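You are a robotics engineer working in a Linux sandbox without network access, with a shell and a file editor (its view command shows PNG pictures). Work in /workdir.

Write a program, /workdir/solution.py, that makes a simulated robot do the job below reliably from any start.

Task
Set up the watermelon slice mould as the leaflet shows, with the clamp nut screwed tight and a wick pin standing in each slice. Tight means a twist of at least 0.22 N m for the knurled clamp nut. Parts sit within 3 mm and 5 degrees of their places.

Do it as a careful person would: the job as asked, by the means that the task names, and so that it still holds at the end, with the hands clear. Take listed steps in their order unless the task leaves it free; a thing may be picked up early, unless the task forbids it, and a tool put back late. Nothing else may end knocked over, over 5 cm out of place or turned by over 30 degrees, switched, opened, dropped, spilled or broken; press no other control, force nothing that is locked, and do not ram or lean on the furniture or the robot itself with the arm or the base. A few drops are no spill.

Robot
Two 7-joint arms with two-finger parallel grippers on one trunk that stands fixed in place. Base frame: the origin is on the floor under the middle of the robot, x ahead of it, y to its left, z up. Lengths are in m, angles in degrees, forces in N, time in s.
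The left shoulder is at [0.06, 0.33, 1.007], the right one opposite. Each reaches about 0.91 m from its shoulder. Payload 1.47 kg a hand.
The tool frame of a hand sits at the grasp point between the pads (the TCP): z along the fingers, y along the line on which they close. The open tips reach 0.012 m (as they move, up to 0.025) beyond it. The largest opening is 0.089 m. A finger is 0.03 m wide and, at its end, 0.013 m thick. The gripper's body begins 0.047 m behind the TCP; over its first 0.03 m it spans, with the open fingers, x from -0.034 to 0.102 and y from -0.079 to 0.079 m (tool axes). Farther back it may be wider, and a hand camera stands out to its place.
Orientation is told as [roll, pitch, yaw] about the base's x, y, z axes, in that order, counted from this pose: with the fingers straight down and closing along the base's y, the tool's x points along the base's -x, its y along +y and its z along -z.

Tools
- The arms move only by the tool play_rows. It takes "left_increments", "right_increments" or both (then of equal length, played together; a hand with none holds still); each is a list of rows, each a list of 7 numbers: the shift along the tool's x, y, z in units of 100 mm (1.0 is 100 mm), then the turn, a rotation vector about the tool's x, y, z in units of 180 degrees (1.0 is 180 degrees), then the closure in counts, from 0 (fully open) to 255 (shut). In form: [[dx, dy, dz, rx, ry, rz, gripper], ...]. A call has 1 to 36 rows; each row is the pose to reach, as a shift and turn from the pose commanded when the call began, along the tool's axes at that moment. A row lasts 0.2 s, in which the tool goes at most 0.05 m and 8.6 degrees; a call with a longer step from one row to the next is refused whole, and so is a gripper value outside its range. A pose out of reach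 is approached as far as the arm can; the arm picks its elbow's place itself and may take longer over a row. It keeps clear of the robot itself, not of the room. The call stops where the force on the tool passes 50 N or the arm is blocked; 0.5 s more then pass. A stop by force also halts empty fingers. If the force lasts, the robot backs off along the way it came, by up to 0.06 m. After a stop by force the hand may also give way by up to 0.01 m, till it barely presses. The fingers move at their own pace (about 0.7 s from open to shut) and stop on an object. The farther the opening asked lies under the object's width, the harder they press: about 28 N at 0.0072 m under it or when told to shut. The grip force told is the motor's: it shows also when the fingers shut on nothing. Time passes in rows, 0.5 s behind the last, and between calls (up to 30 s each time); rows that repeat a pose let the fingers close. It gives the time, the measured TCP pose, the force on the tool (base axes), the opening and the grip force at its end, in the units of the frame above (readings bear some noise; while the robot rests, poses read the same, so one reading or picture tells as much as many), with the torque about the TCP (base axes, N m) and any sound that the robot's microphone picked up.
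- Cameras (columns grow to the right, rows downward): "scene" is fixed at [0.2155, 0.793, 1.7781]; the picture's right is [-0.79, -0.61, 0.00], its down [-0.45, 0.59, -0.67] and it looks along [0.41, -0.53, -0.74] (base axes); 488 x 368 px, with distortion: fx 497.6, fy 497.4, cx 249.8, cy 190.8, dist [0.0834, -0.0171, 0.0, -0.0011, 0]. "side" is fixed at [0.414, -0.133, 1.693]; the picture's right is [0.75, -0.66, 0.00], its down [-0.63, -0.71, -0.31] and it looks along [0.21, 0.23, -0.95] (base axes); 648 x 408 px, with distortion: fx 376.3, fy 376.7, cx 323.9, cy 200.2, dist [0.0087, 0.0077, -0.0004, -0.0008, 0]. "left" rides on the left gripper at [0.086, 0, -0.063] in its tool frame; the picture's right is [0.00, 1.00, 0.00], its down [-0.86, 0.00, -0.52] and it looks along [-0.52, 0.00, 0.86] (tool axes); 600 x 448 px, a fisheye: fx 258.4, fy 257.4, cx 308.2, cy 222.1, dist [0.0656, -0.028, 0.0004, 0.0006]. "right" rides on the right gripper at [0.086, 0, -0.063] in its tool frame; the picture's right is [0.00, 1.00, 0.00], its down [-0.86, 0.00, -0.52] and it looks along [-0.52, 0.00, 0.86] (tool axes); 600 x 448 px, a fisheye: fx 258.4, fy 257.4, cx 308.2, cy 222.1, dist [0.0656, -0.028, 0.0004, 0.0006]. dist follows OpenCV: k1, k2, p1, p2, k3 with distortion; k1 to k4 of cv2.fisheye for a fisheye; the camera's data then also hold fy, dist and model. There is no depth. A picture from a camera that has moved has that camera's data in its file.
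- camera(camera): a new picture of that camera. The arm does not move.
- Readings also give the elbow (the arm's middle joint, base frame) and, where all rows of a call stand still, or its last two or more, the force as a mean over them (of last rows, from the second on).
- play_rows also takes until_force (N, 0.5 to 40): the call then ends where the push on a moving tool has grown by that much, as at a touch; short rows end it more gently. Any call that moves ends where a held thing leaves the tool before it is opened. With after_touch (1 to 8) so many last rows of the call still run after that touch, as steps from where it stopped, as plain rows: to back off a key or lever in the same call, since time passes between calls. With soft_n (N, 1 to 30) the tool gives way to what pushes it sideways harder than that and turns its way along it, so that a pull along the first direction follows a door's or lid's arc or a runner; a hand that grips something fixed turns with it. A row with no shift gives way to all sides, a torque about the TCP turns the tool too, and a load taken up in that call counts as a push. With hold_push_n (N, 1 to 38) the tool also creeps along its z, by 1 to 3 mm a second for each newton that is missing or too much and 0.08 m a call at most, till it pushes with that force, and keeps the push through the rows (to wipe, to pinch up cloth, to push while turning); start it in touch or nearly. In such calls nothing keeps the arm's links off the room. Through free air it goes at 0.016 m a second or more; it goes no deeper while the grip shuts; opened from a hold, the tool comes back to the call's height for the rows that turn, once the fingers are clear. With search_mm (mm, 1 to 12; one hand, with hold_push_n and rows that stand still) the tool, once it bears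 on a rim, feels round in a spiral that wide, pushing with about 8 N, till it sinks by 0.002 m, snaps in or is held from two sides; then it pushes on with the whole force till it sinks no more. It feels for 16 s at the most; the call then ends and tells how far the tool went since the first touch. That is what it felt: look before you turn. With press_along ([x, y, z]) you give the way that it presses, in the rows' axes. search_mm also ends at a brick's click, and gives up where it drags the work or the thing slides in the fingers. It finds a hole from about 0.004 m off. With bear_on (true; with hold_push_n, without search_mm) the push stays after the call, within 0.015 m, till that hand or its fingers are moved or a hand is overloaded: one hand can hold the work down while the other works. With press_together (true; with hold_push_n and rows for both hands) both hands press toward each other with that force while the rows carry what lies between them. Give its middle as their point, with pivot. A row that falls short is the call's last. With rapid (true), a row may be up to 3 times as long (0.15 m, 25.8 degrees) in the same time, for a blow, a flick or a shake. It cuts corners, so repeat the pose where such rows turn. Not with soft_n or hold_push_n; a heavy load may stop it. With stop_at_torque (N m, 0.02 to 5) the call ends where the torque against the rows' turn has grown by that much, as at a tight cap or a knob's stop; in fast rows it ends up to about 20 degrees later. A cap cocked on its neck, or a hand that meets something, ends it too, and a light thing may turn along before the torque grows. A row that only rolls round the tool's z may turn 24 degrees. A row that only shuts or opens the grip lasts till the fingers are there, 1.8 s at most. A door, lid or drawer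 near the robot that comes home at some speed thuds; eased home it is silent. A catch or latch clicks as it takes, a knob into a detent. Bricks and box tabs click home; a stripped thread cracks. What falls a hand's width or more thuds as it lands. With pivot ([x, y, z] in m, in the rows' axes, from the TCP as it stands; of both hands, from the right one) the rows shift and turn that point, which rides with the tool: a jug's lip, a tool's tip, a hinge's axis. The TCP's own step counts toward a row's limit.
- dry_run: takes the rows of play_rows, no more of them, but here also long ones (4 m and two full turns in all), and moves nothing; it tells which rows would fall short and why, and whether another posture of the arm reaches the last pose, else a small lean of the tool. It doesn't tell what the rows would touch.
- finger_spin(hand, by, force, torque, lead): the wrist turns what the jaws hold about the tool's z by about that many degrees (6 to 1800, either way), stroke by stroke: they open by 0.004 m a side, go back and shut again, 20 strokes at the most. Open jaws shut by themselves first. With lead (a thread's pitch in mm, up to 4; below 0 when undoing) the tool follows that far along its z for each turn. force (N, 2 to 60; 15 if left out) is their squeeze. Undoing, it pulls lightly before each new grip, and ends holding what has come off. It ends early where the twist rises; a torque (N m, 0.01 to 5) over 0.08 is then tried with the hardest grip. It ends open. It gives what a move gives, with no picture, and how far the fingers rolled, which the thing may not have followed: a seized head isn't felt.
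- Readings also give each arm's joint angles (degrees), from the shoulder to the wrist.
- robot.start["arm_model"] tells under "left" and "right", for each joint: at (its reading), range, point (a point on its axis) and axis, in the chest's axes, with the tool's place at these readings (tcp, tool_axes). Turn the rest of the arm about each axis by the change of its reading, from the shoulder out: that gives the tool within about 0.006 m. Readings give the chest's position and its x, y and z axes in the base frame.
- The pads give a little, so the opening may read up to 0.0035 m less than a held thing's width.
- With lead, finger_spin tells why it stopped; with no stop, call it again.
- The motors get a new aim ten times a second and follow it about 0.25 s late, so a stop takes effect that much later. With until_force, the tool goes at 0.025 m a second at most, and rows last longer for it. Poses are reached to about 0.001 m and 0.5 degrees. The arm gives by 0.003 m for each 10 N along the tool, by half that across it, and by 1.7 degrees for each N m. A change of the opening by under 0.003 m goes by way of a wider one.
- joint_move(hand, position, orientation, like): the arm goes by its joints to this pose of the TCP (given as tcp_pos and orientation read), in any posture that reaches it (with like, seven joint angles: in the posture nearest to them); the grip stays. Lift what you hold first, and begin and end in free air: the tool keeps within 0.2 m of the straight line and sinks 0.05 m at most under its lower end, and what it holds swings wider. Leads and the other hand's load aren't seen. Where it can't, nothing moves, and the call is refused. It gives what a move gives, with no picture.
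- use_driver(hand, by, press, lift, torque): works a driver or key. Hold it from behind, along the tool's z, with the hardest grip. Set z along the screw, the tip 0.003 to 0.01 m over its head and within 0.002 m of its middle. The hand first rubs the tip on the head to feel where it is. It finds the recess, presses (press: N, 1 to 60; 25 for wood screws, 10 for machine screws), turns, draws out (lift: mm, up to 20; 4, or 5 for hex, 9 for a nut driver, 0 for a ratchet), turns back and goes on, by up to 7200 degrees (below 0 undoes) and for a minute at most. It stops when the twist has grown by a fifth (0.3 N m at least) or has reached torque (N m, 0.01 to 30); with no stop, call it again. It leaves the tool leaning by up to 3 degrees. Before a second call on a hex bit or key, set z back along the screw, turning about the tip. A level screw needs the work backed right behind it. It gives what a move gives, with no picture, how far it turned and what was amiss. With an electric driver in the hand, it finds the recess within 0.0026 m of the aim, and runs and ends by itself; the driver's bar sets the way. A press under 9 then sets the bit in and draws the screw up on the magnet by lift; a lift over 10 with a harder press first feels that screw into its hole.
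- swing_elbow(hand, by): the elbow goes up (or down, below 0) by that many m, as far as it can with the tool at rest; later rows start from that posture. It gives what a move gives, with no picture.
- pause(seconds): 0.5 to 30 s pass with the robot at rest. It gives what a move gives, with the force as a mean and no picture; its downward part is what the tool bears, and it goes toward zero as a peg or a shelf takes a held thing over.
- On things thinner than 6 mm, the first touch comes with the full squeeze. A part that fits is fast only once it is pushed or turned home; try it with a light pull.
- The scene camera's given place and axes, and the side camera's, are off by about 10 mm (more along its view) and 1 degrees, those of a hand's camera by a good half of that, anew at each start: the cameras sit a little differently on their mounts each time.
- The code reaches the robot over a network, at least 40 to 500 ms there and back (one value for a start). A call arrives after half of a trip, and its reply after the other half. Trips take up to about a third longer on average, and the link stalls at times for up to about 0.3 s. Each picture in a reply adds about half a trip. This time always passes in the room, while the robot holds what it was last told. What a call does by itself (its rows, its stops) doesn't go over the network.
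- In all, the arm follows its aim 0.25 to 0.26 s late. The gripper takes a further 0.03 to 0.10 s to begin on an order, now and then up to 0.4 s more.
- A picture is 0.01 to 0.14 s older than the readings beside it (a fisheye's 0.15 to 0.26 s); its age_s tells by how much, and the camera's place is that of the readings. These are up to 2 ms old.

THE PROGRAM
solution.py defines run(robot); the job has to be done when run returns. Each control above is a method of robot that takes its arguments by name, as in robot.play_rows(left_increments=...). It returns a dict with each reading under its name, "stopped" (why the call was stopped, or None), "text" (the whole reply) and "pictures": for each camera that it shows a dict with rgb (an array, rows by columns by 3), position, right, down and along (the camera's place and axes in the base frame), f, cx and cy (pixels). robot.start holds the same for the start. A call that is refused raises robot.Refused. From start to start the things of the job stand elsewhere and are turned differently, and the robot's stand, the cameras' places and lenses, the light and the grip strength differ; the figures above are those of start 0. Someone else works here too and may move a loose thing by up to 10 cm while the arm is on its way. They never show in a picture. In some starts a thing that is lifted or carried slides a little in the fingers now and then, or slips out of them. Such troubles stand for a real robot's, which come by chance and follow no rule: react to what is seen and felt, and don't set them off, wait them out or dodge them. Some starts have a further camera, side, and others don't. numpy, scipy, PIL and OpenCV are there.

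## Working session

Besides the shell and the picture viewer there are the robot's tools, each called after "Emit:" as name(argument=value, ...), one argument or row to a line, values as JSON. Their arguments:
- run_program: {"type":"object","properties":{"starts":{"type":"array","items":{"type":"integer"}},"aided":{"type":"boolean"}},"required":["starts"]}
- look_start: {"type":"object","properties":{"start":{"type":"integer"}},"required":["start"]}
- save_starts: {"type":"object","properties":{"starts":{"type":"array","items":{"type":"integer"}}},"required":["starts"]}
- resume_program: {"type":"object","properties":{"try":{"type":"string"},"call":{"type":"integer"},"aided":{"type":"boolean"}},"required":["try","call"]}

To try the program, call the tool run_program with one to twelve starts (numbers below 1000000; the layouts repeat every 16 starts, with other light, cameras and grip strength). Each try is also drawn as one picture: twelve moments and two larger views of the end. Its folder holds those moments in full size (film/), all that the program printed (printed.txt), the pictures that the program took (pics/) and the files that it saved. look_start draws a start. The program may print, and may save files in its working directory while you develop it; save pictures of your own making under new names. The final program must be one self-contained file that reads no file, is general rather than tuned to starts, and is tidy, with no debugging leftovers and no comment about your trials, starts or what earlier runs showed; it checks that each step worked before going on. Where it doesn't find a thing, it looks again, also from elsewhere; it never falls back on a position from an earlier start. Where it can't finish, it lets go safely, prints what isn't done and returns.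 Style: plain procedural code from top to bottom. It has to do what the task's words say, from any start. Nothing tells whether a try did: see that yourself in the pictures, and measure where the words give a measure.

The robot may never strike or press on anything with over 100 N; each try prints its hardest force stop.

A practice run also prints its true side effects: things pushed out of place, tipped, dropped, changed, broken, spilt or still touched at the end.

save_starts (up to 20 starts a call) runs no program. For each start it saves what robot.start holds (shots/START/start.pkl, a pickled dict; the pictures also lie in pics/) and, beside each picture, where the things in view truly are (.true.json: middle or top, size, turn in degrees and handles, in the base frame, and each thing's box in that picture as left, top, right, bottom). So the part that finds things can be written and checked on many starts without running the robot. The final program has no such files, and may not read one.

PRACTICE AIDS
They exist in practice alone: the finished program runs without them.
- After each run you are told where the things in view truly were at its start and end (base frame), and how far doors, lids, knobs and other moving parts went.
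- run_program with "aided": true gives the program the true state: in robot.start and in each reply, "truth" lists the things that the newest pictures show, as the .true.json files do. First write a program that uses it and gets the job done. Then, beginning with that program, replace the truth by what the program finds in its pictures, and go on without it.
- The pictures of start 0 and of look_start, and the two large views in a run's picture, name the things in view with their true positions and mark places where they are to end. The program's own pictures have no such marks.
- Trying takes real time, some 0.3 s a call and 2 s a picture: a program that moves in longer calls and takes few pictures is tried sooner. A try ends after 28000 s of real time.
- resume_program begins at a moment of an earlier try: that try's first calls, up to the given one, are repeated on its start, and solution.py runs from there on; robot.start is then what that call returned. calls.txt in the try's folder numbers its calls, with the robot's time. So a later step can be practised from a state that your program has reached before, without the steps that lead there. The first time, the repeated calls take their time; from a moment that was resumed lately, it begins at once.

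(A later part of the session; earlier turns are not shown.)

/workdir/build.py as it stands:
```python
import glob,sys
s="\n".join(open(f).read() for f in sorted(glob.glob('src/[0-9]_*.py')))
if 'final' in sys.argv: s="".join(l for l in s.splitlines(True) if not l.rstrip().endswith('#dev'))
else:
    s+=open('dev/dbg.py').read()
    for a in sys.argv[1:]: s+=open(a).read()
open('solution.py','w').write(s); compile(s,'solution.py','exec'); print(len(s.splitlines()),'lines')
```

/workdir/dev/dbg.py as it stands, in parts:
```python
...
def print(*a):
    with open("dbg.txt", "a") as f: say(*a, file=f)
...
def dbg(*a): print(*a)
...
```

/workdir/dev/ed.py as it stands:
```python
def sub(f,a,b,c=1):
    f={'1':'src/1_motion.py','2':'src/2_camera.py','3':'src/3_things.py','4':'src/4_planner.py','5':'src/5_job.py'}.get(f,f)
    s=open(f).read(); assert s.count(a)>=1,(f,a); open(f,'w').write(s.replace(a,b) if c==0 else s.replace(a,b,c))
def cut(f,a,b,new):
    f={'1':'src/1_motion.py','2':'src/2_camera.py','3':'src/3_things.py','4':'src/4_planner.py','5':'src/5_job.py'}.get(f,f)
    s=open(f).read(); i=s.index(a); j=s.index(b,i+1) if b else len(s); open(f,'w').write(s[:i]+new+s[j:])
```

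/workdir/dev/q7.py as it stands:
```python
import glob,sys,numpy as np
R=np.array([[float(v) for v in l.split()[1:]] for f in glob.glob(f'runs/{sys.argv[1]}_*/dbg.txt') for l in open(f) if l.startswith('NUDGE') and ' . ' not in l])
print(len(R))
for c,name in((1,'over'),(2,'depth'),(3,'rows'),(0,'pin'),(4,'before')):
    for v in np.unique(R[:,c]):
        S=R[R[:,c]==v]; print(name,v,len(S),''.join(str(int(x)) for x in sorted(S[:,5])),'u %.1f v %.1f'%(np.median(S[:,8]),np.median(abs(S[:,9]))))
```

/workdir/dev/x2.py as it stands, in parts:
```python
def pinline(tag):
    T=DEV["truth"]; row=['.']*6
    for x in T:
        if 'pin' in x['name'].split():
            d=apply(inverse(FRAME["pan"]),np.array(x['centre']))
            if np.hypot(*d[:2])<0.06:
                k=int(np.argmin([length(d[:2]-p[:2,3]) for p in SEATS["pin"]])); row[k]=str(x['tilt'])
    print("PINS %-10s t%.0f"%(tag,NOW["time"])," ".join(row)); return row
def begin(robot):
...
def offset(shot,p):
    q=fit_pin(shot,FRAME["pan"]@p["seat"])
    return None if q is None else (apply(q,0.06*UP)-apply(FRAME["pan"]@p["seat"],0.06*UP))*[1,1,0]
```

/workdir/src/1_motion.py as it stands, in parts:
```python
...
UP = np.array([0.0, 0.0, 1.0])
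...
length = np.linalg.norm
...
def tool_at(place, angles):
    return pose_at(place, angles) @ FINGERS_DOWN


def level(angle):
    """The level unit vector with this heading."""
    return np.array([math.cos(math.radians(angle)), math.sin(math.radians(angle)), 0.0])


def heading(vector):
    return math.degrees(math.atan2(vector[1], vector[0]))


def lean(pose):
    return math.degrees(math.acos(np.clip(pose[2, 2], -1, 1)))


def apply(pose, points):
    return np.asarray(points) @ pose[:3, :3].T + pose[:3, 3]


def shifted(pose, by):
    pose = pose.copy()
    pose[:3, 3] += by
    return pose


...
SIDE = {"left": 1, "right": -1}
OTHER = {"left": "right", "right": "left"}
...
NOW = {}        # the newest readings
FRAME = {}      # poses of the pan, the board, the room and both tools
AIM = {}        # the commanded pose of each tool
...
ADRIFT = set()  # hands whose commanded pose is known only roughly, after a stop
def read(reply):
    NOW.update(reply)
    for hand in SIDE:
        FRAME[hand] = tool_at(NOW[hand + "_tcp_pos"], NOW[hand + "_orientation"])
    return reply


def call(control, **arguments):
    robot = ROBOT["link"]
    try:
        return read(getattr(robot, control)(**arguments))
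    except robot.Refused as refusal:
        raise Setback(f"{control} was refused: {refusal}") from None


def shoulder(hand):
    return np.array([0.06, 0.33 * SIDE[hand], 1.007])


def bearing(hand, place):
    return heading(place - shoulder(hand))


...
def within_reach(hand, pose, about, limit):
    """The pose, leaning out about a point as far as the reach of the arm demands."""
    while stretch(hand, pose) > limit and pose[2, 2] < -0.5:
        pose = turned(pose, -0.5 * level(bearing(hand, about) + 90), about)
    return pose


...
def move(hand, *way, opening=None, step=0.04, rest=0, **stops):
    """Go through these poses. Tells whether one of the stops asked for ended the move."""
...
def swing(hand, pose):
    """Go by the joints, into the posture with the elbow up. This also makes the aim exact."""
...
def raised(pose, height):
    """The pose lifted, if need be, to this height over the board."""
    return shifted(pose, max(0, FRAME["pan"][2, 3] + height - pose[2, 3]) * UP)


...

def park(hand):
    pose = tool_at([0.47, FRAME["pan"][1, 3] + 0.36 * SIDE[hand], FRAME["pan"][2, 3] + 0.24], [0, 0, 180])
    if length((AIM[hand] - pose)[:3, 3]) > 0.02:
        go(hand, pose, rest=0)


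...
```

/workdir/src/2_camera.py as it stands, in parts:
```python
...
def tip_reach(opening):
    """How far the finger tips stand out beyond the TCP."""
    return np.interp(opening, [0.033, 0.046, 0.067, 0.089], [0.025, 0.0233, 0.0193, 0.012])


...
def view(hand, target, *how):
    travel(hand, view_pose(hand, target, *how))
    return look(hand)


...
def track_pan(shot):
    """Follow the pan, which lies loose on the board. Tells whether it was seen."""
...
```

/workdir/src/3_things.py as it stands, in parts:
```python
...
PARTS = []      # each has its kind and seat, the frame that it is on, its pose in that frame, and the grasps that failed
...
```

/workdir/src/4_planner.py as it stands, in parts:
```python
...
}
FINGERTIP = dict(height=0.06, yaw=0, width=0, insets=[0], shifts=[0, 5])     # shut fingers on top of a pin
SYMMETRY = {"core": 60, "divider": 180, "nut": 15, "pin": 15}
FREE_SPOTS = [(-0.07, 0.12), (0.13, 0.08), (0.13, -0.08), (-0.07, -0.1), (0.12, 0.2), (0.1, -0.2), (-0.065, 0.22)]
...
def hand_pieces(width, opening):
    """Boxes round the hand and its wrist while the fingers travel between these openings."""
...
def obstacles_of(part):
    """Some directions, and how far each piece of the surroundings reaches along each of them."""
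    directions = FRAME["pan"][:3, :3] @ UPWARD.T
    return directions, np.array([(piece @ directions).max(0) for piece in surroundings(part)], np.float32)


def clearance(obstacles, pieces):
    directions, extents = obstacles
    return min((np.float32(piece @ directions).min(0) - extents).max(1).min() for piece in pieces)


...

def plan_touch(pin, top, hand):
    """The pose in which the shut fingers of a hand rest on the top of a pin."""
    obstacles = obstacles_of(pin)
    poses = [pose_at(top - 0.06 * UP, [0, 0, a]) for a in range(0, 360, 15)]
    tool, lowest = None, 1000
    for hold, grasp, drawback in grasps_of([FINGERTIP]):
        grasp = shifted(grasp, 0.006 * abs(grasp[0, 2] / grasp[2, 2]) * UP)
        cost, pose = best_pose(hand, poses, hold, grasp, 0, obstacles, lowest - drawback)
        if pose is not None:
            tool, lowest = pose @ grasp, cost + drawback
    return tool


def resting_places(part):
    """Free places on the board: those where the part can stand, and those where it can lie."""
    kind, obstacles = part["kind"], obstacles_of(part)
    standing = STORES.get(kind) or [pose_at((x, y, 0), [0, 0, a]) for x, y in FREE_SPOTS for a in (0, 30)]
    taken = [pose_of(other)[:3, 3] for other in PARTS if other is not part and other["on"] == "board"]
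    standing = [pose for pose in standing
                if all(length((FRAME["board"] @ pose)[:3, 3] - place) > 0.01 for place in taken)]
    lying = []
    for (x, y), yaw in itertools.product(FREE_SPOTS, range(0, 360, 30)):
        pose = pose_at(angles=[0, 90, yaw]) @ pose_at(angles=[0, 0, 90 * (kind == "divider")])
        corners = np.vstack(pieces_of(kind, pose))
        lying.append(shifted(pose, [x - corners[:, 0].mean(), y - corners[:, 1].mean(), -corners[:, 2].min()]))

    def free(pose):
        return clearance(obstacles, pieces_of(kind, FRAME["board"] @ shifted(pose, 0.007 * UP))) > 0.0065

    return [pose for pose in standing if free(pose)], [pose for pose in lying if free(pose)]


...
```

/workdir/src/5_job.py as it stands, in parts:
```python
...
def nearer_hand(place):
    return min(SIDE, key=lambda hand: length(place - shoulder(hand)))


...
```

```bash
cd /workdir && grep -h NUDGE runs/021_*/dbg.txt | awk '$3>2 && $4>2' | sort -k7,7n | cut -c7-; cat > dev/q4.py <<'E'
import pickle,sys,glob,numpy as np
for f in sorted(glob.glob(f'runs/{sys.argv[1]}*/log.pkl')):
    L=pickle.load(open(f,'rb')); E=[(r['right_elbow'][1],r['left_elbow'][1],*r['right_joint angles'],*r['left_joint angles']) for t,r in L[4:] if 'right_elbow' in r]
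    if E: E=np.array(E); print(f[5:17],'min right y %.2f'%E[:,0].min(),'max left %.2f'%E[:,1].max(),*['%s%d %d..%d'%(h,j+1,E[:,o+j].min(),E[:,o+j].max()) for h,o in(('r',2),('l',9)) for j in (2,4,5,6)])
if len(sys.argv)>2:
  last=None; h=sys.argv[3]
  for n,(tag,r) in enumerate(pickle.load(open(f'runs/{sys.argv[1]}_start{sys.argv[2]}/log.pkl','rb'))):
    if 'right_elbow' in r and int(sys.argv[4])<=n<=int(sys.argv[5]):
        s=(r[h+'_tcp_pos'],r[h+'_orientation'],r[h+'_elbow'],r[h+'_joint angles'])
        if last is None or np.abs(np.array(s[0])-last[0]).max()>0.03 or tag=='joint_move': print(n,tag,*[np.round(x,2) if i in(0,2) else np.round(x) for i,x in enumerate(s)])
        last=s
E
grep TROUBLE runs/021_start308/dbg.txt | cut -c1-30; python3 dev/q4.py 021 308 left 0 48
```

```text
1 2.2 3.5 6 6 1 5.8 -88 1.4 -0.6 10 150
2 2.2 3.5 6 6 1 4.9 -148 2.1 0.3 15 210
5 2.2 2.2 6 8 1 7.5 44 1.3 0.2 10 150
1 2.2 2.2 2 4 2 3.7 119 2.2 1.1 10 165
3 2.2 2.2 6 4 2 3.8 9 2.1 0.5 10 150
4 3.2 2.2 6 6 2 5.0 130 2.8 -0.0 10 150
4 3.2 3.5 6 6 2 4.4 172 2.9 0.8 10 150
0 2.2 2.2 6 8 3 7.1 -172 1.4 3.0 10 165
0 3.2 2.2 2 6 3 5.7 -138 3.2 0.6 15 210
0 3.2 2.2 6 7 3 6.4 160 4.2 0.3 10 165
0 3.2 2.2 6 8 3 6.7 129 2.8 -2.0 10 165
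1 2.2 2.2 6 6 3 5.5 -100 1.8 1.2 10 150
1 3.2 2.2 2 6 3 5.6 -98 4.0 0.4 10 210
2 2.2 3.5 2 6 3 4.9 -133 0.9 1.4 10 165
2 3.2 2.2 2 4 3 3.9 -145 2.3 1.6 10 150
2 3.2 2.2 6 6 3 5.7 36 2.5 0.4 10 150
2 3.2 3.5 6 6 3 6.1 44 2.8 -0.2 10 150
4 3.2 2.2 2 6 3 4.9 -171 3.1 -0.9 10 210
5 2.2 2.2 6 8 3 7.6 41 2.3 -1.0 10 150
0 2.2 2.2 2 4 4 4.4 -87 3.2 0.5 10 165
0 3.2 2.2 2 4 4 3.7 74 3.3 -0.7 10 165
0 3.2 2.2 6 4 5 3.8 62 3.5 -1.5 10 150
2 3.2 2.2 2 6 5 5.8 0 4.0 0.8 10 165
2 3.2 2.2 6 6 5 6.4 41 4.4 -1.7 10 165
4 3.2 2.2 6 3 5 3.7 13 3.5 -0.8 10 150
2 2.2 3.5 6 6 6 5.4 -178 2.0 -5.3 10 165
2 3.2 3.5 2 6 6 5.0 143 2.4 -4.9 10 165
4 2.2 2.2 6 6 6 4.5 139 0.9 -5.6 10 150
4 3.2 2.2 2 6 6 5.4 126 5.4 -1.4 10 150
4 3.2 3.5 6 3 6 3.5 -47 4.4 2.2 10 150
!! TROUBLE c52 t153 [([0.585, 
021_start305 min right y -0.45 max left 0.49 r3 -12..119 r5 -45..14 r6 19..79 r7 -105..123 l3 -125..6 l5 -42..27 l6 18..83 l7 -120..106
021_start306 min right y -0.42 max left 0.47 r3 0..123 r5 -38..0 r6 19..78 r7 -103..127 l3 -63..15 l5 -28..25 l6 19..71 l7 -125..111
021_start307 min right y -0.42 max left 0.36 r3 -3..123 r5 -41..0 r6 19..77 r7 -103..130 l3 -36..9 l5 -5..25 l6 19..83 l7 -118..108
021_start308 min right y -0.35 max left 0.38 r3 -14..133 r5 -38..42 r6 19..75 r7 -104..129 l3 -43..3 l5 -10..29 l6 19..86 l7 -119..104
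021_start309 min right y -0.35 max left 0.49 r3 1..131 r5 -36..44 r6 19..79 r7 -103..126 l3 -126..8 l5 -44..26 l6 19..82 l7 -119..105
021_start310 min right y -0.43 max left 0.49 r3 2..124 r5 -40..0 r6 19..82 r7 -101..126 l3 -124..9 l5 -44..26 l6 19..81 l7 -120..106
021_start311 min right y -0.39 max left 0.38 r3 -4..63 r5 -46..20 r6 19..73 r7 -105..129 l3 -46..6 l5 -10..27 l6 19..84 l7 -118..104
021_start312 min right y -0.39 max left 0.38 r3 -9..58 r5 -45..18 r6 19..74 r7 -107..127 l3 -44..4 l5 -9..28 l6 19..84 l7 -120..105
0 start [0.32 0.64 1.03] [0. 0. 0.] [0.03 0.33 1.3 ] [-30. -16. -18. 122.  -5.  73. 134.]
1 play_rows [0.32 0.36 1.03] [0. 0. 0.] [-0.1   0.27  1.25] [-20. -45.   9. 143.   6.  81. 166.]
2 joint_move [0.32 0.36 1.03] [0. 0. 0.] [-0.1   0.27  1.25] [-20. -45.   9. 143.   6.  81. 166.]
3 joint_move [0.58 0.21 0.98] [  0.  32. 165.] [0.08 0.33 1.3 ] [ 15.  -6.  -2. 134.   3.  19.  -5.]
7 play_rows [0.47 0.44 0.99] [  0.   0. 180.] [0.06 0.34 1.31] [  2. -10. -16. 123.  -3.  67. -13.]
19 play_rows [0.68 0.15 0.88] [ 0. 35. 62.] [0.33 0.31 1.15] [   3.   53.    3.   56.   30.   87. -119.]
21 play_rows [0.63 0.11 0.89] [-0.  5. 96.] [0.23 0.25 1.23] [ 28.  30. -11.  90.  12.  59. -71.]
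23 play_rows [0.65 0.19 0.96] [ -0.  10. 156.] [0.2  0.27 1.26] [ 33.  21. -23.  96.  12.  55. -18.]
25 play_rows [0.57 0.03 0.89] [  0.   8. 156.] [0.18 0.22 1.26] [ 49.  23. -20. 103.   9.  48.   1.]
27 play_rows [ 0.61 -0.    0.88] [  -0.   35. -109.] [0.21 0.1  1.12] [ 63.  60. -43.  57.   3.  83. 105.]
29 play_rows [ 0.64 -0.08  0.87] [  0.  10. 150.] [0.25 0.18 1.17] [41. 46. -9. 68.  7. 56.  2.]
31 play_rows [ 0.64 -0.08  0.84] [  0.  10. 150.] [0.26 0.17 1.16] [41. 49. -9. 70.  7. 52.  2.]
36 play_rows [0.66 0.12 0.85] [   0.   10. -165.] [0.23 0.21 1.22] [ 39.  35. -22.  94.   9.  45.  30.]
42 play_rows [0.66 0.12 0.87] [   0.   10. -165.] [0.22 0.22 1.23] [ 41.  33. -24.  94.   9.  48.  30.]
43 play_rows [0.47 0.44 0.98] [  0.   0. 180.] [0.06 0.36 1.3 ] [ 23. -11. -36. 125.  -7.  64. -10.]
```

```bash
cd /workdir && python3 dev/q4.py 021 308 right 0 60 | tail -14; python3 dev/q4.py 021 305 right 0 60 | tail -12; python3 - <<'E'
import pickle
L=pickle.load(open('runs/021_start308/log.pkl','rb'))
for n in range(44,54): print(n,L[n][0],{k:v for k,v in L[n][1]['args'].items() if 'incr' not in k}, L[n][1].get('right_joint angles'))
E
sed -n 45,58p runs/021_start308/calls.txt | cut -c1-250
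```

```text
0 start [ 0.45 -0.1   1.05] [0. 0. 0.] [ 0.08 -0.32  1.3 ] [  30.   -6.    0.  110.    0.   76. -150.]
2 joint_move [ 0.58 -0.17  0.98] [   0.   32. -165.] [ 0.09 -0.32  1.3 ] [ 16.  -4.   2. 132.  -3.  20.   5.]
3 joint_move [ 0.58 -0.17  0.98] [   0.   32. -165.] [ 0.09 -0.32  1.3 ] [ 16.  -4.   2. 132.  -3.  20.   5.]
8 play_rows [0.58 0.14 0.88] [-17.  32. 110.] [ 0.22 -0.12  1.14] [ 53.  54.   1.  56. -39.  75. 130.]
10 play_rows [0.6  0.09 0.89] [ -0.   5. 155.] [ 0.27 -0.19  1.16] [ 29.  50.  20.  58. -20.  72.  72.]
12 play_rows [0.55 0.15 0.96] [   0.   10. -145.] [ 0.25 -0.22  1.2 ] [ 23.  41.  35.  70. -27.  67.  22.]
14 play_rows [ 0.65 -0.01  0.89] [   0.    8. -145.] [ 0.28 -0.28  1.2 ] [  6.  42.  32.  78. -24.  59.   6.]
18 play_rows [ 0.47 -0.28  0.99] [  0.  -0. 180.] [ 0.05 -0.23  1.29] [-60. -24.  58. 124.  21.  70. -11.]
44 play_rows [ 0.59 -0.08  0.87] [   0.   10. -150.] [ 0.16 -0.17  1.24] [-108.  -32.  127.  107.   36.   48.  -29.]
46 play_rows [ 0.59 -0.08  0.84] [   0.   10. -150.] [ 0.17 -0.16  1.23] [-110.  -35.  129.  108.   40.   44.  -31.]
51 play_rows [ 0.58 -0.08  0.9 ] [   0.   10. -150.] [ 0.15 -0.18  1.25] [-105.  -29.  123.  106.   33.   51.  -27.]
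56 joint_move [ 0.58 -0.08  0.91] [   0.   10. -150.] [ 0.18 -0.27  1.27] [ 26.  17.  -1. 108.   1.  44.  -6.]
57 play_rows [ 0.64 -0.13  0.87] [   0.   15. -165.] [ 0.21 -0.26  1.25] [ 26.  24.  -8. 107.   3.  35.   2.]
59 play_rows [ 0.64 -0.13  0.84] [   0.   15. -165.] [ 0.22 -0.26  1.24] [ 26.  26.  -7. 109.   4.  30.   2.]
16 play_rows [ 0.67 -0.05  0.87] [  9.  34. -48.] [ 0.34 -0.34  1.1 ] [ -11.   65.   52.   56.  -11.   76. -106.]
18 play_rows [ 0.47 -0.34  0.98] [  -0.   -0. -180.] [ 0.06 -0.26  1.29] [-54. -18.  48. 126.  15.  67. -13.]
30 play_rows [ 0.64 -0.13  0.87] [   0.   10. -165.] [ 0.26 -0.37  1.22] [-21.  36.  49.  99. -37.  50.  27.]
32 play_rows [ 0.64 -0.13  0.84] [   0.   10. -165.] [ 0.27 -0.36  1.21] [-19.  38.  46. 100. -39.  47.  28.]
37 play_rows [0.66 0.07 0.85] [   0.   10. -150.] [ 0.32 -0.25  1.13] [ 10.  59.  45.  64. -44.  63.  23.]
43 play_rows [0.65 0.07 0.87] [   0.   10. -150.] [ 0.31 -0.25  1.14] [ 10.  56.  45.  63. -42.  64.  22.]
44 play_rows [ 0.58 -0.13  0.87] [   0.   10. -165.] [ 0.22 -0.37  1.25] [-30.  27.  55. 114. -34.  44.  29.]
46 play_rows [ 0.58 -0.13  0.84] [   0.   10. -165.] [ 0.23 -0.37  1.24] [-27.  30.  51. 115. -38.  41.  32.]
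51 play_rows [0.61 0.07 0.85] [   0.   10. -105.] [ 0.32 -0.29  1.14] [ -0.  57.  55.  75. -43.  62. -20.]
57 play_rows [0.61 0.07 0.87] [  -0.   10. -105.] [ 0.32 -0.29  1.14] [ -0.  56.  56.  74. -42.  64. -20.]
58 play_rows [ 0.64 -0.19  0.87] [   0.   10. -165.] [ 0.25 -0.39  1.23] [-29.  34.  50. 103. -35.  48.  21.]
60 play_rows [ 0.64 -0.18  0.84] [   0.   10. -165.] [ 0.26 -0.39  1.22] [-27.  37.  47. 104. -38.  45.  23.]
44 play_rows {} [-108.1, -32.3, 126.6, 107.2, 36.5, 47.5, -28.6]
45 snap camera {'camera': 'right'} None
46 play_rows {'until_force': 8} [-110.2, -35.2, 129.3, 108.2, 40.2, 44.4, -31.4]
47 play_rows {'until_force': 8} [-112.3, -36.3, 132.5, 109.0, 41.3, 41.6, -32.2]
48 play_rows {'until_force': 8} [-112.3, -36.9, 133.1, 109.5, 42.3, 40.6, -32.7]
49 play_rows {} [-112.3, -36.9, 133.1, 109.5, 42.3, 40.6, -32.8]
50 play_rows {} [-110.3, -34.7, 130.5, 109.6, 40.2, 42.5, -31.3]
51 play_rows {} [-105.2, -29.2, 122.9, 106.4, 33.4, 50.8, -26.6]
52 snap camera {'camera': 'scene'} None
53 play_rows {} [-105.3, -29.2, 122.9, 106.5, 33.4, 50.7, -26.7]
45 141.6 s camera
46 144.7 s play_rows
47 146.9 s play_rows
48 148.8 s play_rows
49 150.1 s play_rows
50 151.6 s play_rows
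51 153.0 s play_rows
52 153.9 s camera
53 155.4 s play_rows
54 156.6 s play_rows
55 158.1 s play_rows
56 161.8 s joint_move
57 164.0 s play_rows
58 164.5 s camera
```

```bash
cd /workdir && python3 - <<'E'
exec(open('dev/ed.py').read())
cut('1','def go(','def park','''def lift_elbow(hand):
    """Bring back an elbow that has drifted sideways, toward the wall or the other arm."""
    sideways = level(bearing(hand, apply(FRAME[hand], -0.2468 * UP)) + 90)
    if abs((NOW[hand + "_elbow"] - shoulder(hand)) @ sideways) > 0.05 or abs(NOW[hand + "_joint angles"][2]) > 35:
        call("swing_elbow", hand=hand, by=0.2)
        dbg("  elbow", NOW[hand + "_joint angles"], ((FRAME[hand] - AIM[hand])[:3, 3] * 1000).round(1))  #dev


def go(hand, pose, opening=None, height=0.13, rest=2):
    """Up, across and down, clear of everything on the board."""
    way = [raised(AIM[hand], height), raised(pose, height), pose]
    if hand in ADRIFT or opening is not None and way[0][2, 3] > AIM[hand][2, 3]:
        move(hand, way.pop(0))
    lift_elbow(hand)
    if hand in ADRIFT:
        swing(hand, AIM[hand])
    move(hand, *way, opening=opening, rest=rest)


''')
cut('4','def plan_touch','def resting_places','''def plan_touch(pin, top):
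    """A hand, and the pose in which its shut fingers rest on the top of a pin, as upright as may be."""
    obstacles, options = obstacles_of(pin), []
    for hand, spin, shift in itertools.product(SIDE, range(-90, 91, 15), (0, 0.005)):
        toward = bearing(hand, top)
        tool = tool_at(top + tip_reach(0) * UP - shift * level(toward), [0, 0, toward + 180 + spin])
        tool = within_reach(hand, tool, top, 0.635)
        tilt = 180 - lean(tool)
        tool = shifted(tool, 0.006 * math.tan(math.radians(tilt)) * UP)
        gap = clearance(obstacles, apply(tool, hand_pieces(0, 0)))
        options.append((tilt + abs(spin) / 30 + 100 * shift + 3000 * max(0, 0.005 - gap), hand, tool))
    return min(options, key=lambda option: option[0])[1:]


''')
sub('4','''FINGERTIP = dict(height=0.06, yaw=0, width=0, insets=[0], shifts=[0, 5])     # shut fingers on top of a pin
''','')
E
cat > dev/x3.py <<'E'

def run0(robot):
    pins=begin(robot); rng=np.random.default_rng(int(abs(NOW["left_elbow"][0])*1e4))
    hand=nearer_hand(FRAME["pan"][:3,3]); last=None
    for rnd in range(22):
        shot=view(hand,apply(FRAME["pan"],0.065*UP),10,0,0.14); track_pan(shot)
        offs=[offset(shot,p) for p in pins]; H=np.array([length(o) if o is not None else np.nan for o in offs])
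        print("OFFS",*(H*1000).round(1),"|",*pinline("look"))
        if last:
            o2=offs[k]; u=-off/length(off)
            print("NUDGE",*last,"%.1f %.1f"%((o2@u*1000,o2@np.cross(UP,u)*1000) if o2 is not None else (99,99)),"%.0f"%(180-lean(tool)))
            print("CREEP",rows,*["%.1f>%.1f"%(a*1000,b*1000) for j,(a,b) in enumerate(zip(H0,H)) if j!=k])
        if np.nanmax(H)<0.0033: print("DONE",rnd); break
        H0=H; k=int(np.nanargmax(H)); p=pins[k]; off=offs[k]
        i=[q is p for q in PARTS].index(True)-8; before=pinline("before")[i]
        over,depth,rows=rng.choice([1.7,2.3]),rng.choice([2.0,3.2]),rng.choice([1,2,4])
        top=apply(FRAME["pan"]@p["seat"],0.06*UP)+off
        stroke=-off*(1+over/1000/length(off))
        hand,tool=plan_touch(p,top)
        park(OTHER[hand]); go(hand,shifted(tool,0.006*UP),0,height=0.115,rest=1)
        low=shifted(tool,-depth/1000*UP); hold=2 if rows==4 else 1
        move(hand,*[shifted(tool,z*UP) for z in (0.004,0.002,0.002)]+[low]*2+[shifted(low,stroke*s) for s in np.linspace(0,1,rows+1)[1:]]+[shifted(low,stroke)]*hold+[shifted(tool,stroke+z*UP) for z in (0.003,0.008)])
        last=(i,over,depth,rows,before,pinline("nudge%d"%i)[i],"%.1f %.0f"%(length(off)*1000,heading(off)))
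    for h in SIDE: park(h)
E
python3 build.py dev/x2.py dev/x3.py
```

```text
1368 lines
```

Emit:
run_program(
  starts=[313,314,315,316,317,318,319,320],
  aided=true,
)

```text
start 313: the program ran to its end; ended at 312 s after 152 calls; force stops 0; side effects: none; picture: runs/022_start313/film.png
truly, at the start (base frame, m): grooved mould core middle [0.556, 0.34, 0.755], turned 129.0 degrees; mould divider middle [0.655, 0.385, 0.763], turned 0.0 degrees; mould divider middle [0.655, 0.349, 0.763], turned 0.0 degrees; mould divider middle [0.655, 0.313, 0.763], turned 0.0 degrees; mould divider middle [0.655, 0.277, 0.763], turned 0.0 degrees; mould divider middle [0.655, 0.241, 0.763], turned 0.0 degrees; mould divider middle [0.655, 0.205, 0.763], turned 0.0 degrees; wick pin middle [0.584, -0.081, 0.769], turned 0.0 degrees; wick pin middle [0.586, -0.136, 0.769], turned 0.0 degrees; wick pin middle [0.585, -0.189, 0.769], turned 0.0 degrees; wick pin middle [0.645, -0.079, 0.769], turned 0.0 degrees; wick pin middle [0.645, -0.134, 0.769], turned 0.0 degrees; wick pin middle [0.644, -0.19, 0.769], turned 0.0 degrees; knurled clamp nut middle [0.7, -0.223, 0.758], turned 179.0 degrees; slice mould pan middle [0.635, 0.08, 0.768], turned -90.0 degrees; mould board middle [0.685, 0.08, 0.743], turned -90.0 degrees
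truly, at the end (base frame, m): grooved mould core middle [0.556, 0.34, 0.755], turned 129.0 degrees; mould divider middle [0.655, 0.385, 0.763], turned 0.0 degrees; mould divider middle [0.655, 0.349, 0.763], turned 0.0 degrees; mould divider middle [0.655, 0.313, 0.763], turned 0.0 degrees; mould divider middle [0.655, 0.277, 0.763], turned 0.0 degrees; mould divider middle [0.655, 0.241, 0.763], turned 0.0 degrees; mould divider middle [0.655, 0.205, 0.763], turned 0.0 degrees; wick pin middle [0.61, 0.122, 0.774], turned 45.0 degrees; wick pin middle [0.59, 0.08, 0.774], turned 45.0 degrees; wick pin middle [0.61, 0.037, 0.774], turned 45.0 degrees; wick pin middle [0.66, 0.121, 0.774], turned 45.0 degrees; wick pin middle [0.682, 0.08, 0.774], turned 15.0 degrees; wick pin middle [0.66, 0.039, 0.774], turned -30.0 degrees; knurled clamp nut middle [0.7, -0.223, 0.758], turned 179.0 degrees

start 314: the program ran to its end; ended at 459 s after 215 calls; force stops 0; side effects: none; picture: runs/022_start314/film.png
truly, at the start (base frame, m): grooved mould core middle [0.753, -0.024, 0.755], turned 86.0 degrees; mould divider middle [0.655, 0.235, 0.763], turned 0.0 degrees; mould divider middle [0.655, 0.199, 0.763], turned 0.0 degrees; mould divider middle [0.655, 0.163, 0.763], turned 0.0 degrees; mould divider middle [0.655, 0.127, 0.763], turned 0.0 degrees; mould divider middle [0.655, 0.091, 0.763], turned 0.0 degrees; mould divider middle [0.655, 0.055, 0.763], turned 0.0 degrees; wick pin middle [0.584, -0.231, 0.769], turned 0.0 degrees; wick pin middle [0.586, -0.286, 0.769], turned 0.0 degrees; wick pin middle [0.585, -0.339, 0.769], turned 0.0 degrees; wick pin middle [0.645, -0.229, 0.769], turned 0.0 degrees; wick pin middle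 [0.645, -0.284, 0.769], turned 0.0 degrees; wick pin middle [0.644, -0.34, 0.769], turned 0.0 degrees; knurled clamp nut middle [0.54, -0.319, 0.758], turned 151.0 degrees; slice mould pan middle [0.635, -0.07, 0.768], turned -90.0 degrees; mould board middle [0.685, -0.07, 0.743], turned -90.0 degrees
truly, at the end (base frame, m): grooved mould core middle [0.753, -0.024, 0.755], turned 87.0 degrees; mould divider middle [0.655, 0.235, 0.763], turned 0.0 degrees; mould divider middle [0.655, 0.199, 0.763], turned 0.0 degrees; mould divider middle [0.655, 0.163, 0.763], turned 0.0 degrees; mould divider middle [0.655, 0.127, 0.763], turned 0.0 degrees; mould divider middle [0.655, 0.091, 0.763], turned 0.0 degrees; mould divider middle [0.655, 0.055, 0.763], turned 0.0 degrees; wick pin middle [0.61, -0.03, 0.774], turned 59.0 degrees; wick pin middle [0.586, -0.072, 0.774], turned 0.0 degrees; wick pin middle [0.61, -0.111, 0.774], turned 59.0 degrees; wick pin middle [0.66, -0.028, 0.774], turned 12.0 degrees; wick pin middle [0.683, -0.072, 0.774], turned 31.0 degrees; wick pin middle [0.659, -0.112, 0.774], turned -14.0 degrees; knurled clamp nut middle [0.54, -0.319, 0.758], turned 152.0 degrees

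start 315: the program ran to its end; ended at 361 s after 179 calls; force stops 0; side effects: none; picture: runs/022_start315/film.png
truly, at the start (base frame, m): grooved mould core middle [0.677, 0.305, 0.755], turned -18.0 degrees; mould divider middle [0.755, 0.385, 0.763], turned 0.0 degrees; mould divider middle [0.755, 0.349, 0.763], turned 0.0 degrees; mould divider middle [0.755, 0.313, 0.763], turned 0.0 degrees; mould divider middle [0.755, 0.277, 0.763], turned 0.0 degrees; mould divider middle [0.755, 0.241, 0.763], turned 0.0 degrees; mould divider middle [0.755, 0.205, 0.763], turned 0.0 degrees; wick pin middle [0.684, -0.081, 0.769], turned 0.0 degrees; wick pin middle [0.686, -0.136, 0.769], turned 0.0 degrees; wick pin middle [0.685, -0.189, 0.769], turned 0.0 degrees; wick pin middle [0.745, -0.079, 0.769], turned 0.0 degrees; wick pin middle [0.745, -0.134, 0.769], turned 0.0 degrees; wick pin middle [0.744, -0.19, 0.769], turned 0.0 degrees; knurled clamp nut middle [0.859, 0.178, 0.758], turned 153.0 degrees
truly, at the end (base frame, m): grooved mould core middle [0.677, 0.305, 0.755], turned -17.0 degrees; mould divider middle [0.755, 0.385, 0.763], turned 0.0 degrees; mould divider middle [0.755, 0.349, 0.763], turned 0.0 degrees; mould divider middle [0.755, 0.313, 0.763], turned 0.0 degrees; mould divider middle [0.755, 0.277, 0.763], turned 0.0 degrees; mould divider middle [0.755, 0.241, 0.763], turned 0.0 degrees; mould divider middle [0.755, 0.205, 0.763], turned 0.0 degrees; wick pin middle [0.71, 0.12, 0.774], turned -57.0 degrees; wick pin middle [0.685, 0.08, 0.774], turned -15.0 degrees; wick pin middle [0.71, 0.038, 0.774], turned 45.0 degrees; wick pin middle [0.759, 0.123, 0.774], turned 45.0 degrees; wick pin middle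 [0.784, 0.08, 0.774], turned 31.0 degrees; wick pin middle [0.759, 0.039, 0.774], turned -16.0 degrees; knurled clamp nut middle [0.859, 0.178, 0.758], turned 153.0 degrees

start 316: the program ran to its end; ended at 355 s after 151 calls; force stops 0; side effects: none; picture: runs/022_start316/film.png
truly, at the start (base frame, m): grooved mould core middle [0.778, -0.062, 0.755], turned -126.0 degrees; mould divider middle [0.655, 0.385, 0.763], turned 0.0 degrees; mould divider middle [0.655, 0.349, 0.763], turned 0.0 degrees; mould divider middle [0.655, 0.313, 0.763], turned 0.0 degrees; mould divider middle [0.655, 0.277, 0.763], turned 0.0 degrees; mould divider middle [0.655, 0.241, 0.763], turned 0.0 degrees; mould divider middle [0.655, 0.205, 0.763], turned 0.0 degrees; wick pin middle [0.584, -0.081, 0.769], turned 0.0 degrees; wick pin middle [0.586, -0.136, 0.769], turned 0.0 degrees; wick pin middle [0.585, -0.189, 0.769], turned 0.0 degrees; wick pin middle [0.645, -0.079, 0.769], turned 0.0 degrees; wick pin middle [0.645, -0.134, 0.769], turned 0.0 degrees; wick pin middle [0.644, -0.19, 0.769], turned 0.0 degrees; knurled clamp nut middle [0.535, -0.186, 0.758], turned 25.0 degrees; slice mould pan middle [0.635, 0.08, 0.768], turned -90.0 degrees; mould board middle [0.685, 0.08, 0.743], turned -90.0 degrees
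truly, at the end (base frame, m): grooved mould core middle [0.778, -0.062, 0.755], turned -126.0 degrees; mould divider middle [0.655, 0.385, 0.763], turned 0.0 degrees; mould divider middle [0.655, 0.349, 0.763], turned 0.0 degrees; mould divider middle [0.655, 0.313, 0.763], turned 0.0 degrees; mould divider middle [0.655, 0.277, 0.763], turned 0.0 degrees; mould divider middle [0.655, 0.241, 0.763], turned 0.0 degrees; mould divider middle [0.655, 0.205, 0.763], turned 0.0 degrees; wick pin middle [0.61, 0.123, 0.774], turned 45.0 degrees; wick pin middle [0.586, 0.081, 0.774], turned 45.0 degrees; wick pin middle [0.611, 0.037, 0.774], turned 44.0 degrees; wick pin middle [0.66, 0.122, 0.774], turned 63.0 degrees; wick pin middle [0.684, 0.081, 0.774], turned 13.0 degrees; wick pin middle [0.659, 0.037, 0.774], turned -31.0 degrees; knurled clamp nut middle [0.535, -0.186, 0.758], turned 25.0 degrees

start 317: the program ran to its end; ended at 325 s after 148 calls; force stops 0; side effects: none; picture: runs/022_start317/film.png
truly, at the start (base frame, m): grooved mould core middle [0.578, 0.256, 0.755], turned 106.0 degrees; mould divider middle [0.655, 0.435, 0.763], turned 0.0 degrees; mould divider middle [0.655, 0.399, 0.763], turned 0.0 degrees; mould divider middle [0.655, 0.363, 0.763], turned 0.0 degrees; mould divider middle [0.655, 0.327, 0.763], turned 0.0 degrees; mould divider middle [0.655, 0.291, 0.763], turned 0.0 degrees; mould divider middle [0.655, 0.255, 0.763], turned 0.0 degrees; wick pin middle [0.584, -0.031, 0.769], turned 0.0 degrees; wick pin middle [0.586, -0.086, 0.769], turned 0.0 degrees; wick pin middle [0.585, -0.139, 0.769], turned 0.0 degrees; wick pin middle [0.645, -0.029, 0.769], turned 0.0 degrees; wick pin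 middle [0.645, -0.084, 0.769], turned 0.0 degrees; wick pin middle [0.644, -0.14, 0.769], turned 0.0 degrees; knurled clamp nut middle [0.784, -0.084, 0.758], turned -10.0 degrees; slice mould pan middle [0.635, 0.13, 0.768], turned -90.0 degrees
truly, at the end (base frame, m): grooved mould core middle [0.578, 0.256, 0.755], turned 106.0 degrees; mould divider middle [0.655, 0.435, 0.763], turned 0.0 degrees; mould divider middle [0.655, 0.399, 0.763], turned 0.0 degrees; mould divider middle [0.655, 0.363, 0.763], turned 0.0 degrees; mould divider middle [0.655, 0.327, 0.763], turned 0.0 degrees; mould divider middle [0.655, 0.291, 0.763], turned 0.0 degrees; mould divider middle [0.655, 0.255, 0.763], turned 0.0 degrees; wick pin middle [0.61, 0.171, 0.774], turned -30.0 degrees; wick pin middle [0.585, 0.13, 0.774], turned 45.0 degrees; wick pin middle [0.61, 0.088, 0.774], turned 45.0 degrees; wick pin middle [0.659, 0.173, 0.774], turned 45.0 degrees; wick pin middle [0.684, 0.13, 0.774], turned 15.0 degrees; wick pin middle [0.66, 0.088, 0.774], turned 30.0 degrees; knurled clamp nut middle [0.784, -0.084, 0.758], turned -10.0 degrees

start 318: the program ran to its end; ended at 377 s after 196 calls; force stops 0; side effects: none; picture: runs/022_start318/film.png
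truly, at the start (base frame, m): grooved mould core middle [0.725, 0.426, 0.755], turned 88.0 degrees; mould divider middle [0.655, 0.435, 0.763], turned 0.0 degrees; mould divider middle [0.655, 0.399, 0.763], turned 0.0 degrees; mould divider middle [0.655, 0.363, 0.763], turned 0.0 degrees; mould divider middle [0.655, 0.327, 0.763], turned 0.0 degrees; mould divider middle [0.655, 0.291, 0.763], turned 0.0 degrees; mould divider middle [0.655, 0.255, 0.763], turned 0.0 degrees; wick pin middle [0.584, -0.031, 0.769], turned 0.0 degrees; wick pin middle [0.586, -0.086, 0.769], turned 0.0 degrees; wick pin middle [0.585, -0.139, 0.769], turned 0.0 degrees; wick pin middle [0.645, -0.029, 0.769], turned 0.0 degrees; wick pin middle [0.645, -0.084, 0.769], turned 0.0 degrees; wick pin middle [0.644, -0.14, 0.769], turned 0.0 degrees; knurled clamp nut middle [0.695, -0.138, 0.758], turned 170.0 degrees; slice mould pan middle [0.635, 0.13, 0.768], turned -90.0 degrees; mould board middle [0.685, 0.13, 0.743], turned -90.0 degrees
truly, at the end (base frame, m): grooved mould core middle [0.725, 0.426, 0.755], turned 88.0 degrees; mould divider middle [0.655, 0.435, 0.763], turned 0.0 degrees; mould divider middle [0.655, 0.399, 0.763], turned 0.0 degrees; mould divider middle [0.655, 0.363, 0.763], turned 0.0 degrees; mould divider middle [0.655, 0.327, 0.763], turned 0.0 degrees; mould divider middle [0.655, 0.291, 0.763], turned 0.0 degrees; mould divider middle [0.655, 0.255, 0.763], turned 0.0 degrees; wick pin middle [0.611, 0.173, 0.774], turned -16.0 degrees; wick pin middle [0.585, 0.131, 0.774], turned 45.0 degrees; wick pin middle [0.612, 0.088, 0.774], turned 45.0 degrees; wick pin middle [0.659, 0.17, 0.774], turned 45.0 degrees; wick pin middle [0.684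, 0.13, 0.774], turned 15.0 degrees; wick pin middle [0.659, 0.089, 0.774], turned 30.0 degrees; knurled clamp nut middle [0.695, -0.138, 0.758], turned 170.0 degrees

start 319: the program ran to its end; ended at 434 s after 205 calls; force stops 0; side effects: none; picture: runs/022_start319/film.png
truly, at the start (base frame, m): grooved mould core middle [0.807, -0.064, 0.755], turned -60.0 degrees; mould divider middle [0.705, 0.435, 0.763], turned 0.0 degrees; mould divider middle [0.705, 0.399, 0.763], turned 0.0 degrees; mould divider middle [0.705, 0.363, 0.763], turned 0.0 degrees; mould divider middle [0.705, 0.327, 0.763], turned 0.0 degrees; mould divider middle [0.705, 0.291, 0.763], turned 0.0 degrees; mould divider middle [0.705, 0.255, 0.763], turned 0.0 degrees; wick pin middle [0.634, -0.031, 0.769], turned 0.0 degrees; wick pin middle [0.636, -0.086, 0.769], turned 0.0 degrees; wick pin middle [0.635, -0.139, 0.769], turned 0.0 degrees; wick pin middle [0.695, -0.029, 0.769], turned 0.0 degrees; wick pin middle [0.695, -0.084, 0.769], turned 0.0 degrees; wick pin middle [0.694, -0.14, 0.769], turned 0.0 degrees; knurled clamp nut middle [0.686, -0.192, 0.758], turned -117.0 degrees; slice mould pan middle [0.685, 0.13, 0.768], turned -90.0 degrees; mould board middle [0.735, 0.13, 0.743], turned -90.0 degrees
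truly, at the end (base frame, m): grooved mould core middle [0.807, -0.064, 0.755], turned -60.0 degrees; mould divider middle [0.705, 0.435, 0.763], turned 0.0 degrees; mould divider middle [0.705, 0.399, 0.763], turned 0.0 degrees; mould divider middle [0.705, 0.363, 0.763], turned 0.0 degrees; mould divider middle [0.705, 0.327, 0.763], turned 0.0 degrees; mould divider middle [0.705, 0.291, 0.763], turned 0.0 degrees; mould divider middle [0.705, 0.255, 0.763], turned 0.0 degrees; wick pin middle [0.658, 0.172, 0.774], turned -30.0 degrees; wick pin middle [0.635, 0.13, 0.774], turned 30.0 degrees; wick pin middle [0.662, 0.09, 0.774], turned 45.0 degrees; wick pin middle [0.706, 0.173, 0.774], turned 45.0 degrees; wick pin middle [0.732, 0.129, 0.774], turned 15.0 degrees; wick pin middle [0.708, 0.091, 0.774], turned 13.0 degrees; knurled clamp nut middle [0.686, -0.192, 0.758], turned -117.0 degrees

start 320: the program ran to its end; ended at 387 s after 205 calls; force stops 0; side effects: none; picture: runs/022_start320/film.png
truly, at the start (base frame, m): grooved mould core middle [0.609, 0.356, 0.755], turned 53.0 degrees; mould divider middle [0.705, 0.385, 0.763], turned 0.0 degrees; mould divider middle [0.705, 0.349, 0.763], turned 0.0 degrees; mould divider middle [0.705, 0.313, 0.763], turned 0.0 degrees; mould divider middle [0.705, 0.277, 0.763], turned 0.0 degrees; mould divider middle [0.705, 0.241, 0.763], turned 0.0 degrees; mould divider middle [0.705, 0.205, 0.763], turned 0.0 degrees; wick pin middle [0.634, -0.081, 0.769], turned 0.0 degrees; wick pin middle [0.636, -0.136, 0.769], turned 0.0 degrees; wick pin middle [0.635, -0.189, 0.769], turned 0.0 degrees; wick pin middle [0.695, -0.079, 0.769], turned 0.0 degrees; wick pin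 middle [0.695, -0.134, 0.769], turned 0.0 degrees; wick pin middle [0.694, -0.19, 0.769], turned 0.0 degrees; knurled clamp nut middle [0.842, -0.103, 0.758], turned 138.0 degrees; slice mould pan middle [0.685, 0.08, 0.768], turned -90.0 degrees
truly, at the end (base frame, m): grooved mould core middle [0.609, 0.356, 0.755], turned 53.0 degrees; mould divider middle [0.705, 0.385, 0.763], turned 0.0 degrees; mould divider middle [0.705, 0.349, 0.763], turned 0.0 degrees; mould divider middle [0.705, 0.313, 0.763], turned 0.0 degrees; mould divider middle [0.705, 0.277, 0.763], turned 0.0 degrees; mould divider middle [0.705, 0.241, 0.763], turned 0.0 degrees; mould divider middle [0.705, 0.205, 0.763], turned 0.0 degrees; wick pin middle [0.662, 0.123, 0.774], turned -30.0 degrees; wick pin middle [0.636, 0.082, 0.774], turned -16.0 degrees; wick pin middle [0.66, 0.037, 0.774], turned 45.0 degrees; wick pin middle [0.707, 0.122, 0.774], turned 45.0 degrees; wick pin middle [0.732, 0.082, 0.774], turned 14.0 degrees; wick pin middle [0.71, 0.037, 0.774], turned -30.0 degrees; knurled clamp nut middle [0.842, -0.103, 0.758], turned 138.0 degrees
```

```bash
cd /workdir && for k in 313 314 315 316 317 318 319 320; do echo $k $(grep -c NUDGE runs/022_start$k/dbg.txt) $(grep OFFS runs/022_start$k/dbg.txt | tail -1) blocked $(grep -c blocked runs/022_start$k/dbg.txt) elbow $(grep -c elbow runs/022_start$k/dbg.txt); done;  grep -E "!! (skip|CRASH|early)|##" runs/022_*/dbg.txt | cut -c10-200 | sed 's/call [0-9]*//' | sort | uniq -c | sort -rn | head -8; python3 dev/q7.py 022; python3 - <<'E'
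import glob,numpy as np
C=np.array([[float(l.split()[1]),*map(float,w.split('>'))] for f in glob.glob('runs/022_*/dbg.txt') for l in open(f) if l.startswith('CREEP') for w in l.split()[2:]])
for r in (1,2,4): print('rows',r,[ '%.0f-%.0f: %.2f (%d)'%(a,a+1,np.nanmean((S:=C[(C[:,0]==r)&(C[:,1]>=a)&(C[:,1]<a+1)])[:,2]-S[:,1]),len(S)) for a in (1,2,3,4)])
O=[(float(a),int(b)) for f in glob.glob('runs/022_*/dbg.txt') for l in open(f) if l.startswith('OFFS') for a,b in zip(l.split()[1:7],l.split()[8:14]) if b!='.']
O=np.array(O)
for t in range(9): S=O[O[:,1]==t,0]; print(t,len(S),np.nanpercentile(S,[0,5,50,95,100]) if len(S) else '')
E
python3 dev/q4.py 022; grep -h elbow runs/022_start314/dbg.txt | head -5
```

```text
313 6 OFFS 1.6 1.6 2.3 1.4 2.4 | 1 2 3 8 1 3 blocked 0 elbow 3
314 21 OFFS 2.9 4.8 3.0 3.7 1.1 2.3 | 3 6 3 5 1 2 blocked 0 elbow 4
315 14 OFFS 2.2 3.2 1.4 3.2 2.0 3.1 | 2 3 1 5 2 3 blocked 1 elbow 4
316 7 OFFS 2.8 3.0 2.7 1.6 2.4 2.4 | 3 4 3 2 2 2 blocked 0 elbow 2
317 7 OFFS 2.0 1.1 1.3 3.1 3.1 2.8 | 2 1 1 4 3 3 blocked 0 elbow 3
318 19 OFFS 3.1 1.9 2.6 3.1 2.2 2.8 | 3 2 2 4 2 2 blocked 0 elbow 3
319 21 OFFS 7.2 5.2 2.9 3.3 5.2 4.0 | 8 6 3 4 6 4 blocked 0 elbow 2
320 21 OFFS 3.3 2.7 4.0 4.3 3.4 2.6 | 4 3 5 6 3 3 blocked 0 elbow 2
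      3 start315/dbg.txt:  ##  left hand out of reach, approached as far as the arm can: row 1
      2 start318/dbg.txt:  ##  right hand out of reach, approached as far as the arm can: row 1
      2 start317/dbg.txt:  ##  right hand out of reach, approached as far as the arm can: row 1
      2 start314/dbg.txt:  ##  right hand out of reach, approached as far as the arm can: row 1
      2 start314/dbg.txt:  ##  left hand out of reach, approached as far as the arm can: row 1
      2 start313/dbg.txt:  ##  right hand out of reach, approached as far as the arm can: row 1
      1 start320/dbg.txt:  ##  right hand out of reach, approached as far as the arm can: row 1
      1 start320/dbg.txt:  ##  left hand out of reach, approached as far as the arm can: row 1
116
over 1.7 56 11112222222222233333444445666666666666666677888888888888 u -1.4 v 1.9
over 2.3 60 122222222222223333333333334444444455666677778888888888888888 u 1.3 v 2.6
depth 2.0 58 1122222222222333333344444444455566666666667778888888888888 u 0.6 v 2.3
depth 3.2 58 1112222222222222333333333344446666666666777888888888888888 u 1.1 v 2.2
rows 1.0 44 12222222333333344444566666666788888888888888 u 1.1 v 2.2
rows 2.0 34 1111222222222222333444666666678888 u 1.0 v 1.4
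rows 4.0 38 22222333333344444556666677778888888888 u 0.3 v 2.5
pin 0.0 39 122223333344444667778888888888888888888 u 0.3 v 4.6
pin 1.0 13 2222333345666 u 0.9 v 2.5
pin 2.0 16 1122233334566666 u 1.3 v 1.1
pin 3.0 19 2233344467778888888 u -2.1 v 2.7
pin 4.0 19 1122222345666666666 u -1.4 v 1.7
pin 5.0 10 2222224488 u 2.2 v 1.1
before 3.0 1 4 u 2.1 v 2.4
before 4.0 8 22236788 u 2.0 v 3.2
before 5.0 7 2223446 u 1.4 v 0.7
before 6.0 48 111122222222222233333333344555666666666666666666 u 1.1 v 1.3
before 7.0 11 24488888888 u -2.5 v 5.2
before 8.0 41 12222233333344444477777888888888888888888 u 0.7 v 3.6
rows 1 ['1-2: -0.01 (19)', '2-3: 0.08 (81)', '3-4: 0.14 (52)', '4-5: 0.12 (33)']
rows 2 ['1-2: 0.05 (21)', '2-3: 0.10 (54)', '3-4: 0.15 (42)', '4-5: 0.46 (28)']
rows 4 ['1-2: 0.08 (17)', '2-3: 0.14 (53)', '3-4: 0.32 (47)', '4-5: 0.17 (43)']
0 0 
1 31 [0.9 0.9 1.2 1.4 1.5]
2 124 [1.4   1.615 2.2   2.7   7.2  ]
3 172 [1.6 2.1 2.8 3.5 3.7]
4 116 [1.2 2.7 3.5 4.6 7.6]
5 50 [1.3   3.335 4.4   5.1   5.2  ]
6 181 [1.7 4.5 5.1 5.7 6.2]
7 14 [5.5   5.565 6.15  6.9   6.9  ]
8 49 [2.3  3.88 6.6  7.36 7.5 ]
022_start313 min right y -0.33 max left 0.35 r3 -5..54 r5 -38..11 r6 19..78 r7 -118..128 l3 -42..9 l5 -12..29 l6 19..85 l7 -120..112
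022_start314 min right y -0.37 max left 0.39 r3 -16..51 r5 -32..15 r6 19..87 r7 -113..120 l3 -46..16 l5 -12..23 l6 19..74 l7 -122..117
022_start315 min right y -0.36 max left 0.35 r3 -26..65 r5 -34..32 r6 19..65 r7 -138..139 l3 -55..34 l5 -34..29 l6 14..74 l7 -127..125
022_start316 min right y -0.34 max left 0.35 r3 -11..56 r5 -31..19 r6 19..74 r7 -122..126 l3 -44..8 l5 -8..28 l6 19..84 l7 -119..111
022_start317 min right y -0.33 max left 0.35 r3 -2..59 r5 -40..15 r6 19..70 r7 -124..133 l3 -43..13 l5 -12..31 l6 18..82 l7 -123..114
022_start318 min right y -0.34 max left 0.35 r3 -9..60 r5 -39..25 r6 19..70 r7 -128..133 l3 -44..12 l5 -11..30 l6 19..82 l7 -122..113
022_start319 min right y -0.35 max left 0.35 r3 -17..65 r5 -38..29 r6 19..65 r7 -135..138 l3 -50..23 l5 -16..28 l6 18..82 l7 -121..115
022_start320 min right y -0.34 max left 0.35 r3 -5..64 r5 -37..16 r6 19..68 r7 -126..133 l3 -51..19 l5 -14..30 l6 19..79 l7 -123..115
  elbow [-4.6, 55.0, 21.3, 55.6, 15.5, 83.8, -113.4] [-0.6  0.   0.4]
  elbow [67.4, 57.8, -30.5, 56.3, -10.9, 71.9, 117.6] [-0.5 -0.7 -0.4]
  elbow [12.3, 31.4, 16.9, 93.9, -1.4, 49.2, -47.8] [-0.9  0.1 -0. ]
  elbow [25.4, -12.1, -18.6, 127.3, -4.2, 64.1, 9.2] [-0.5 -0.2 -1. ]
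```

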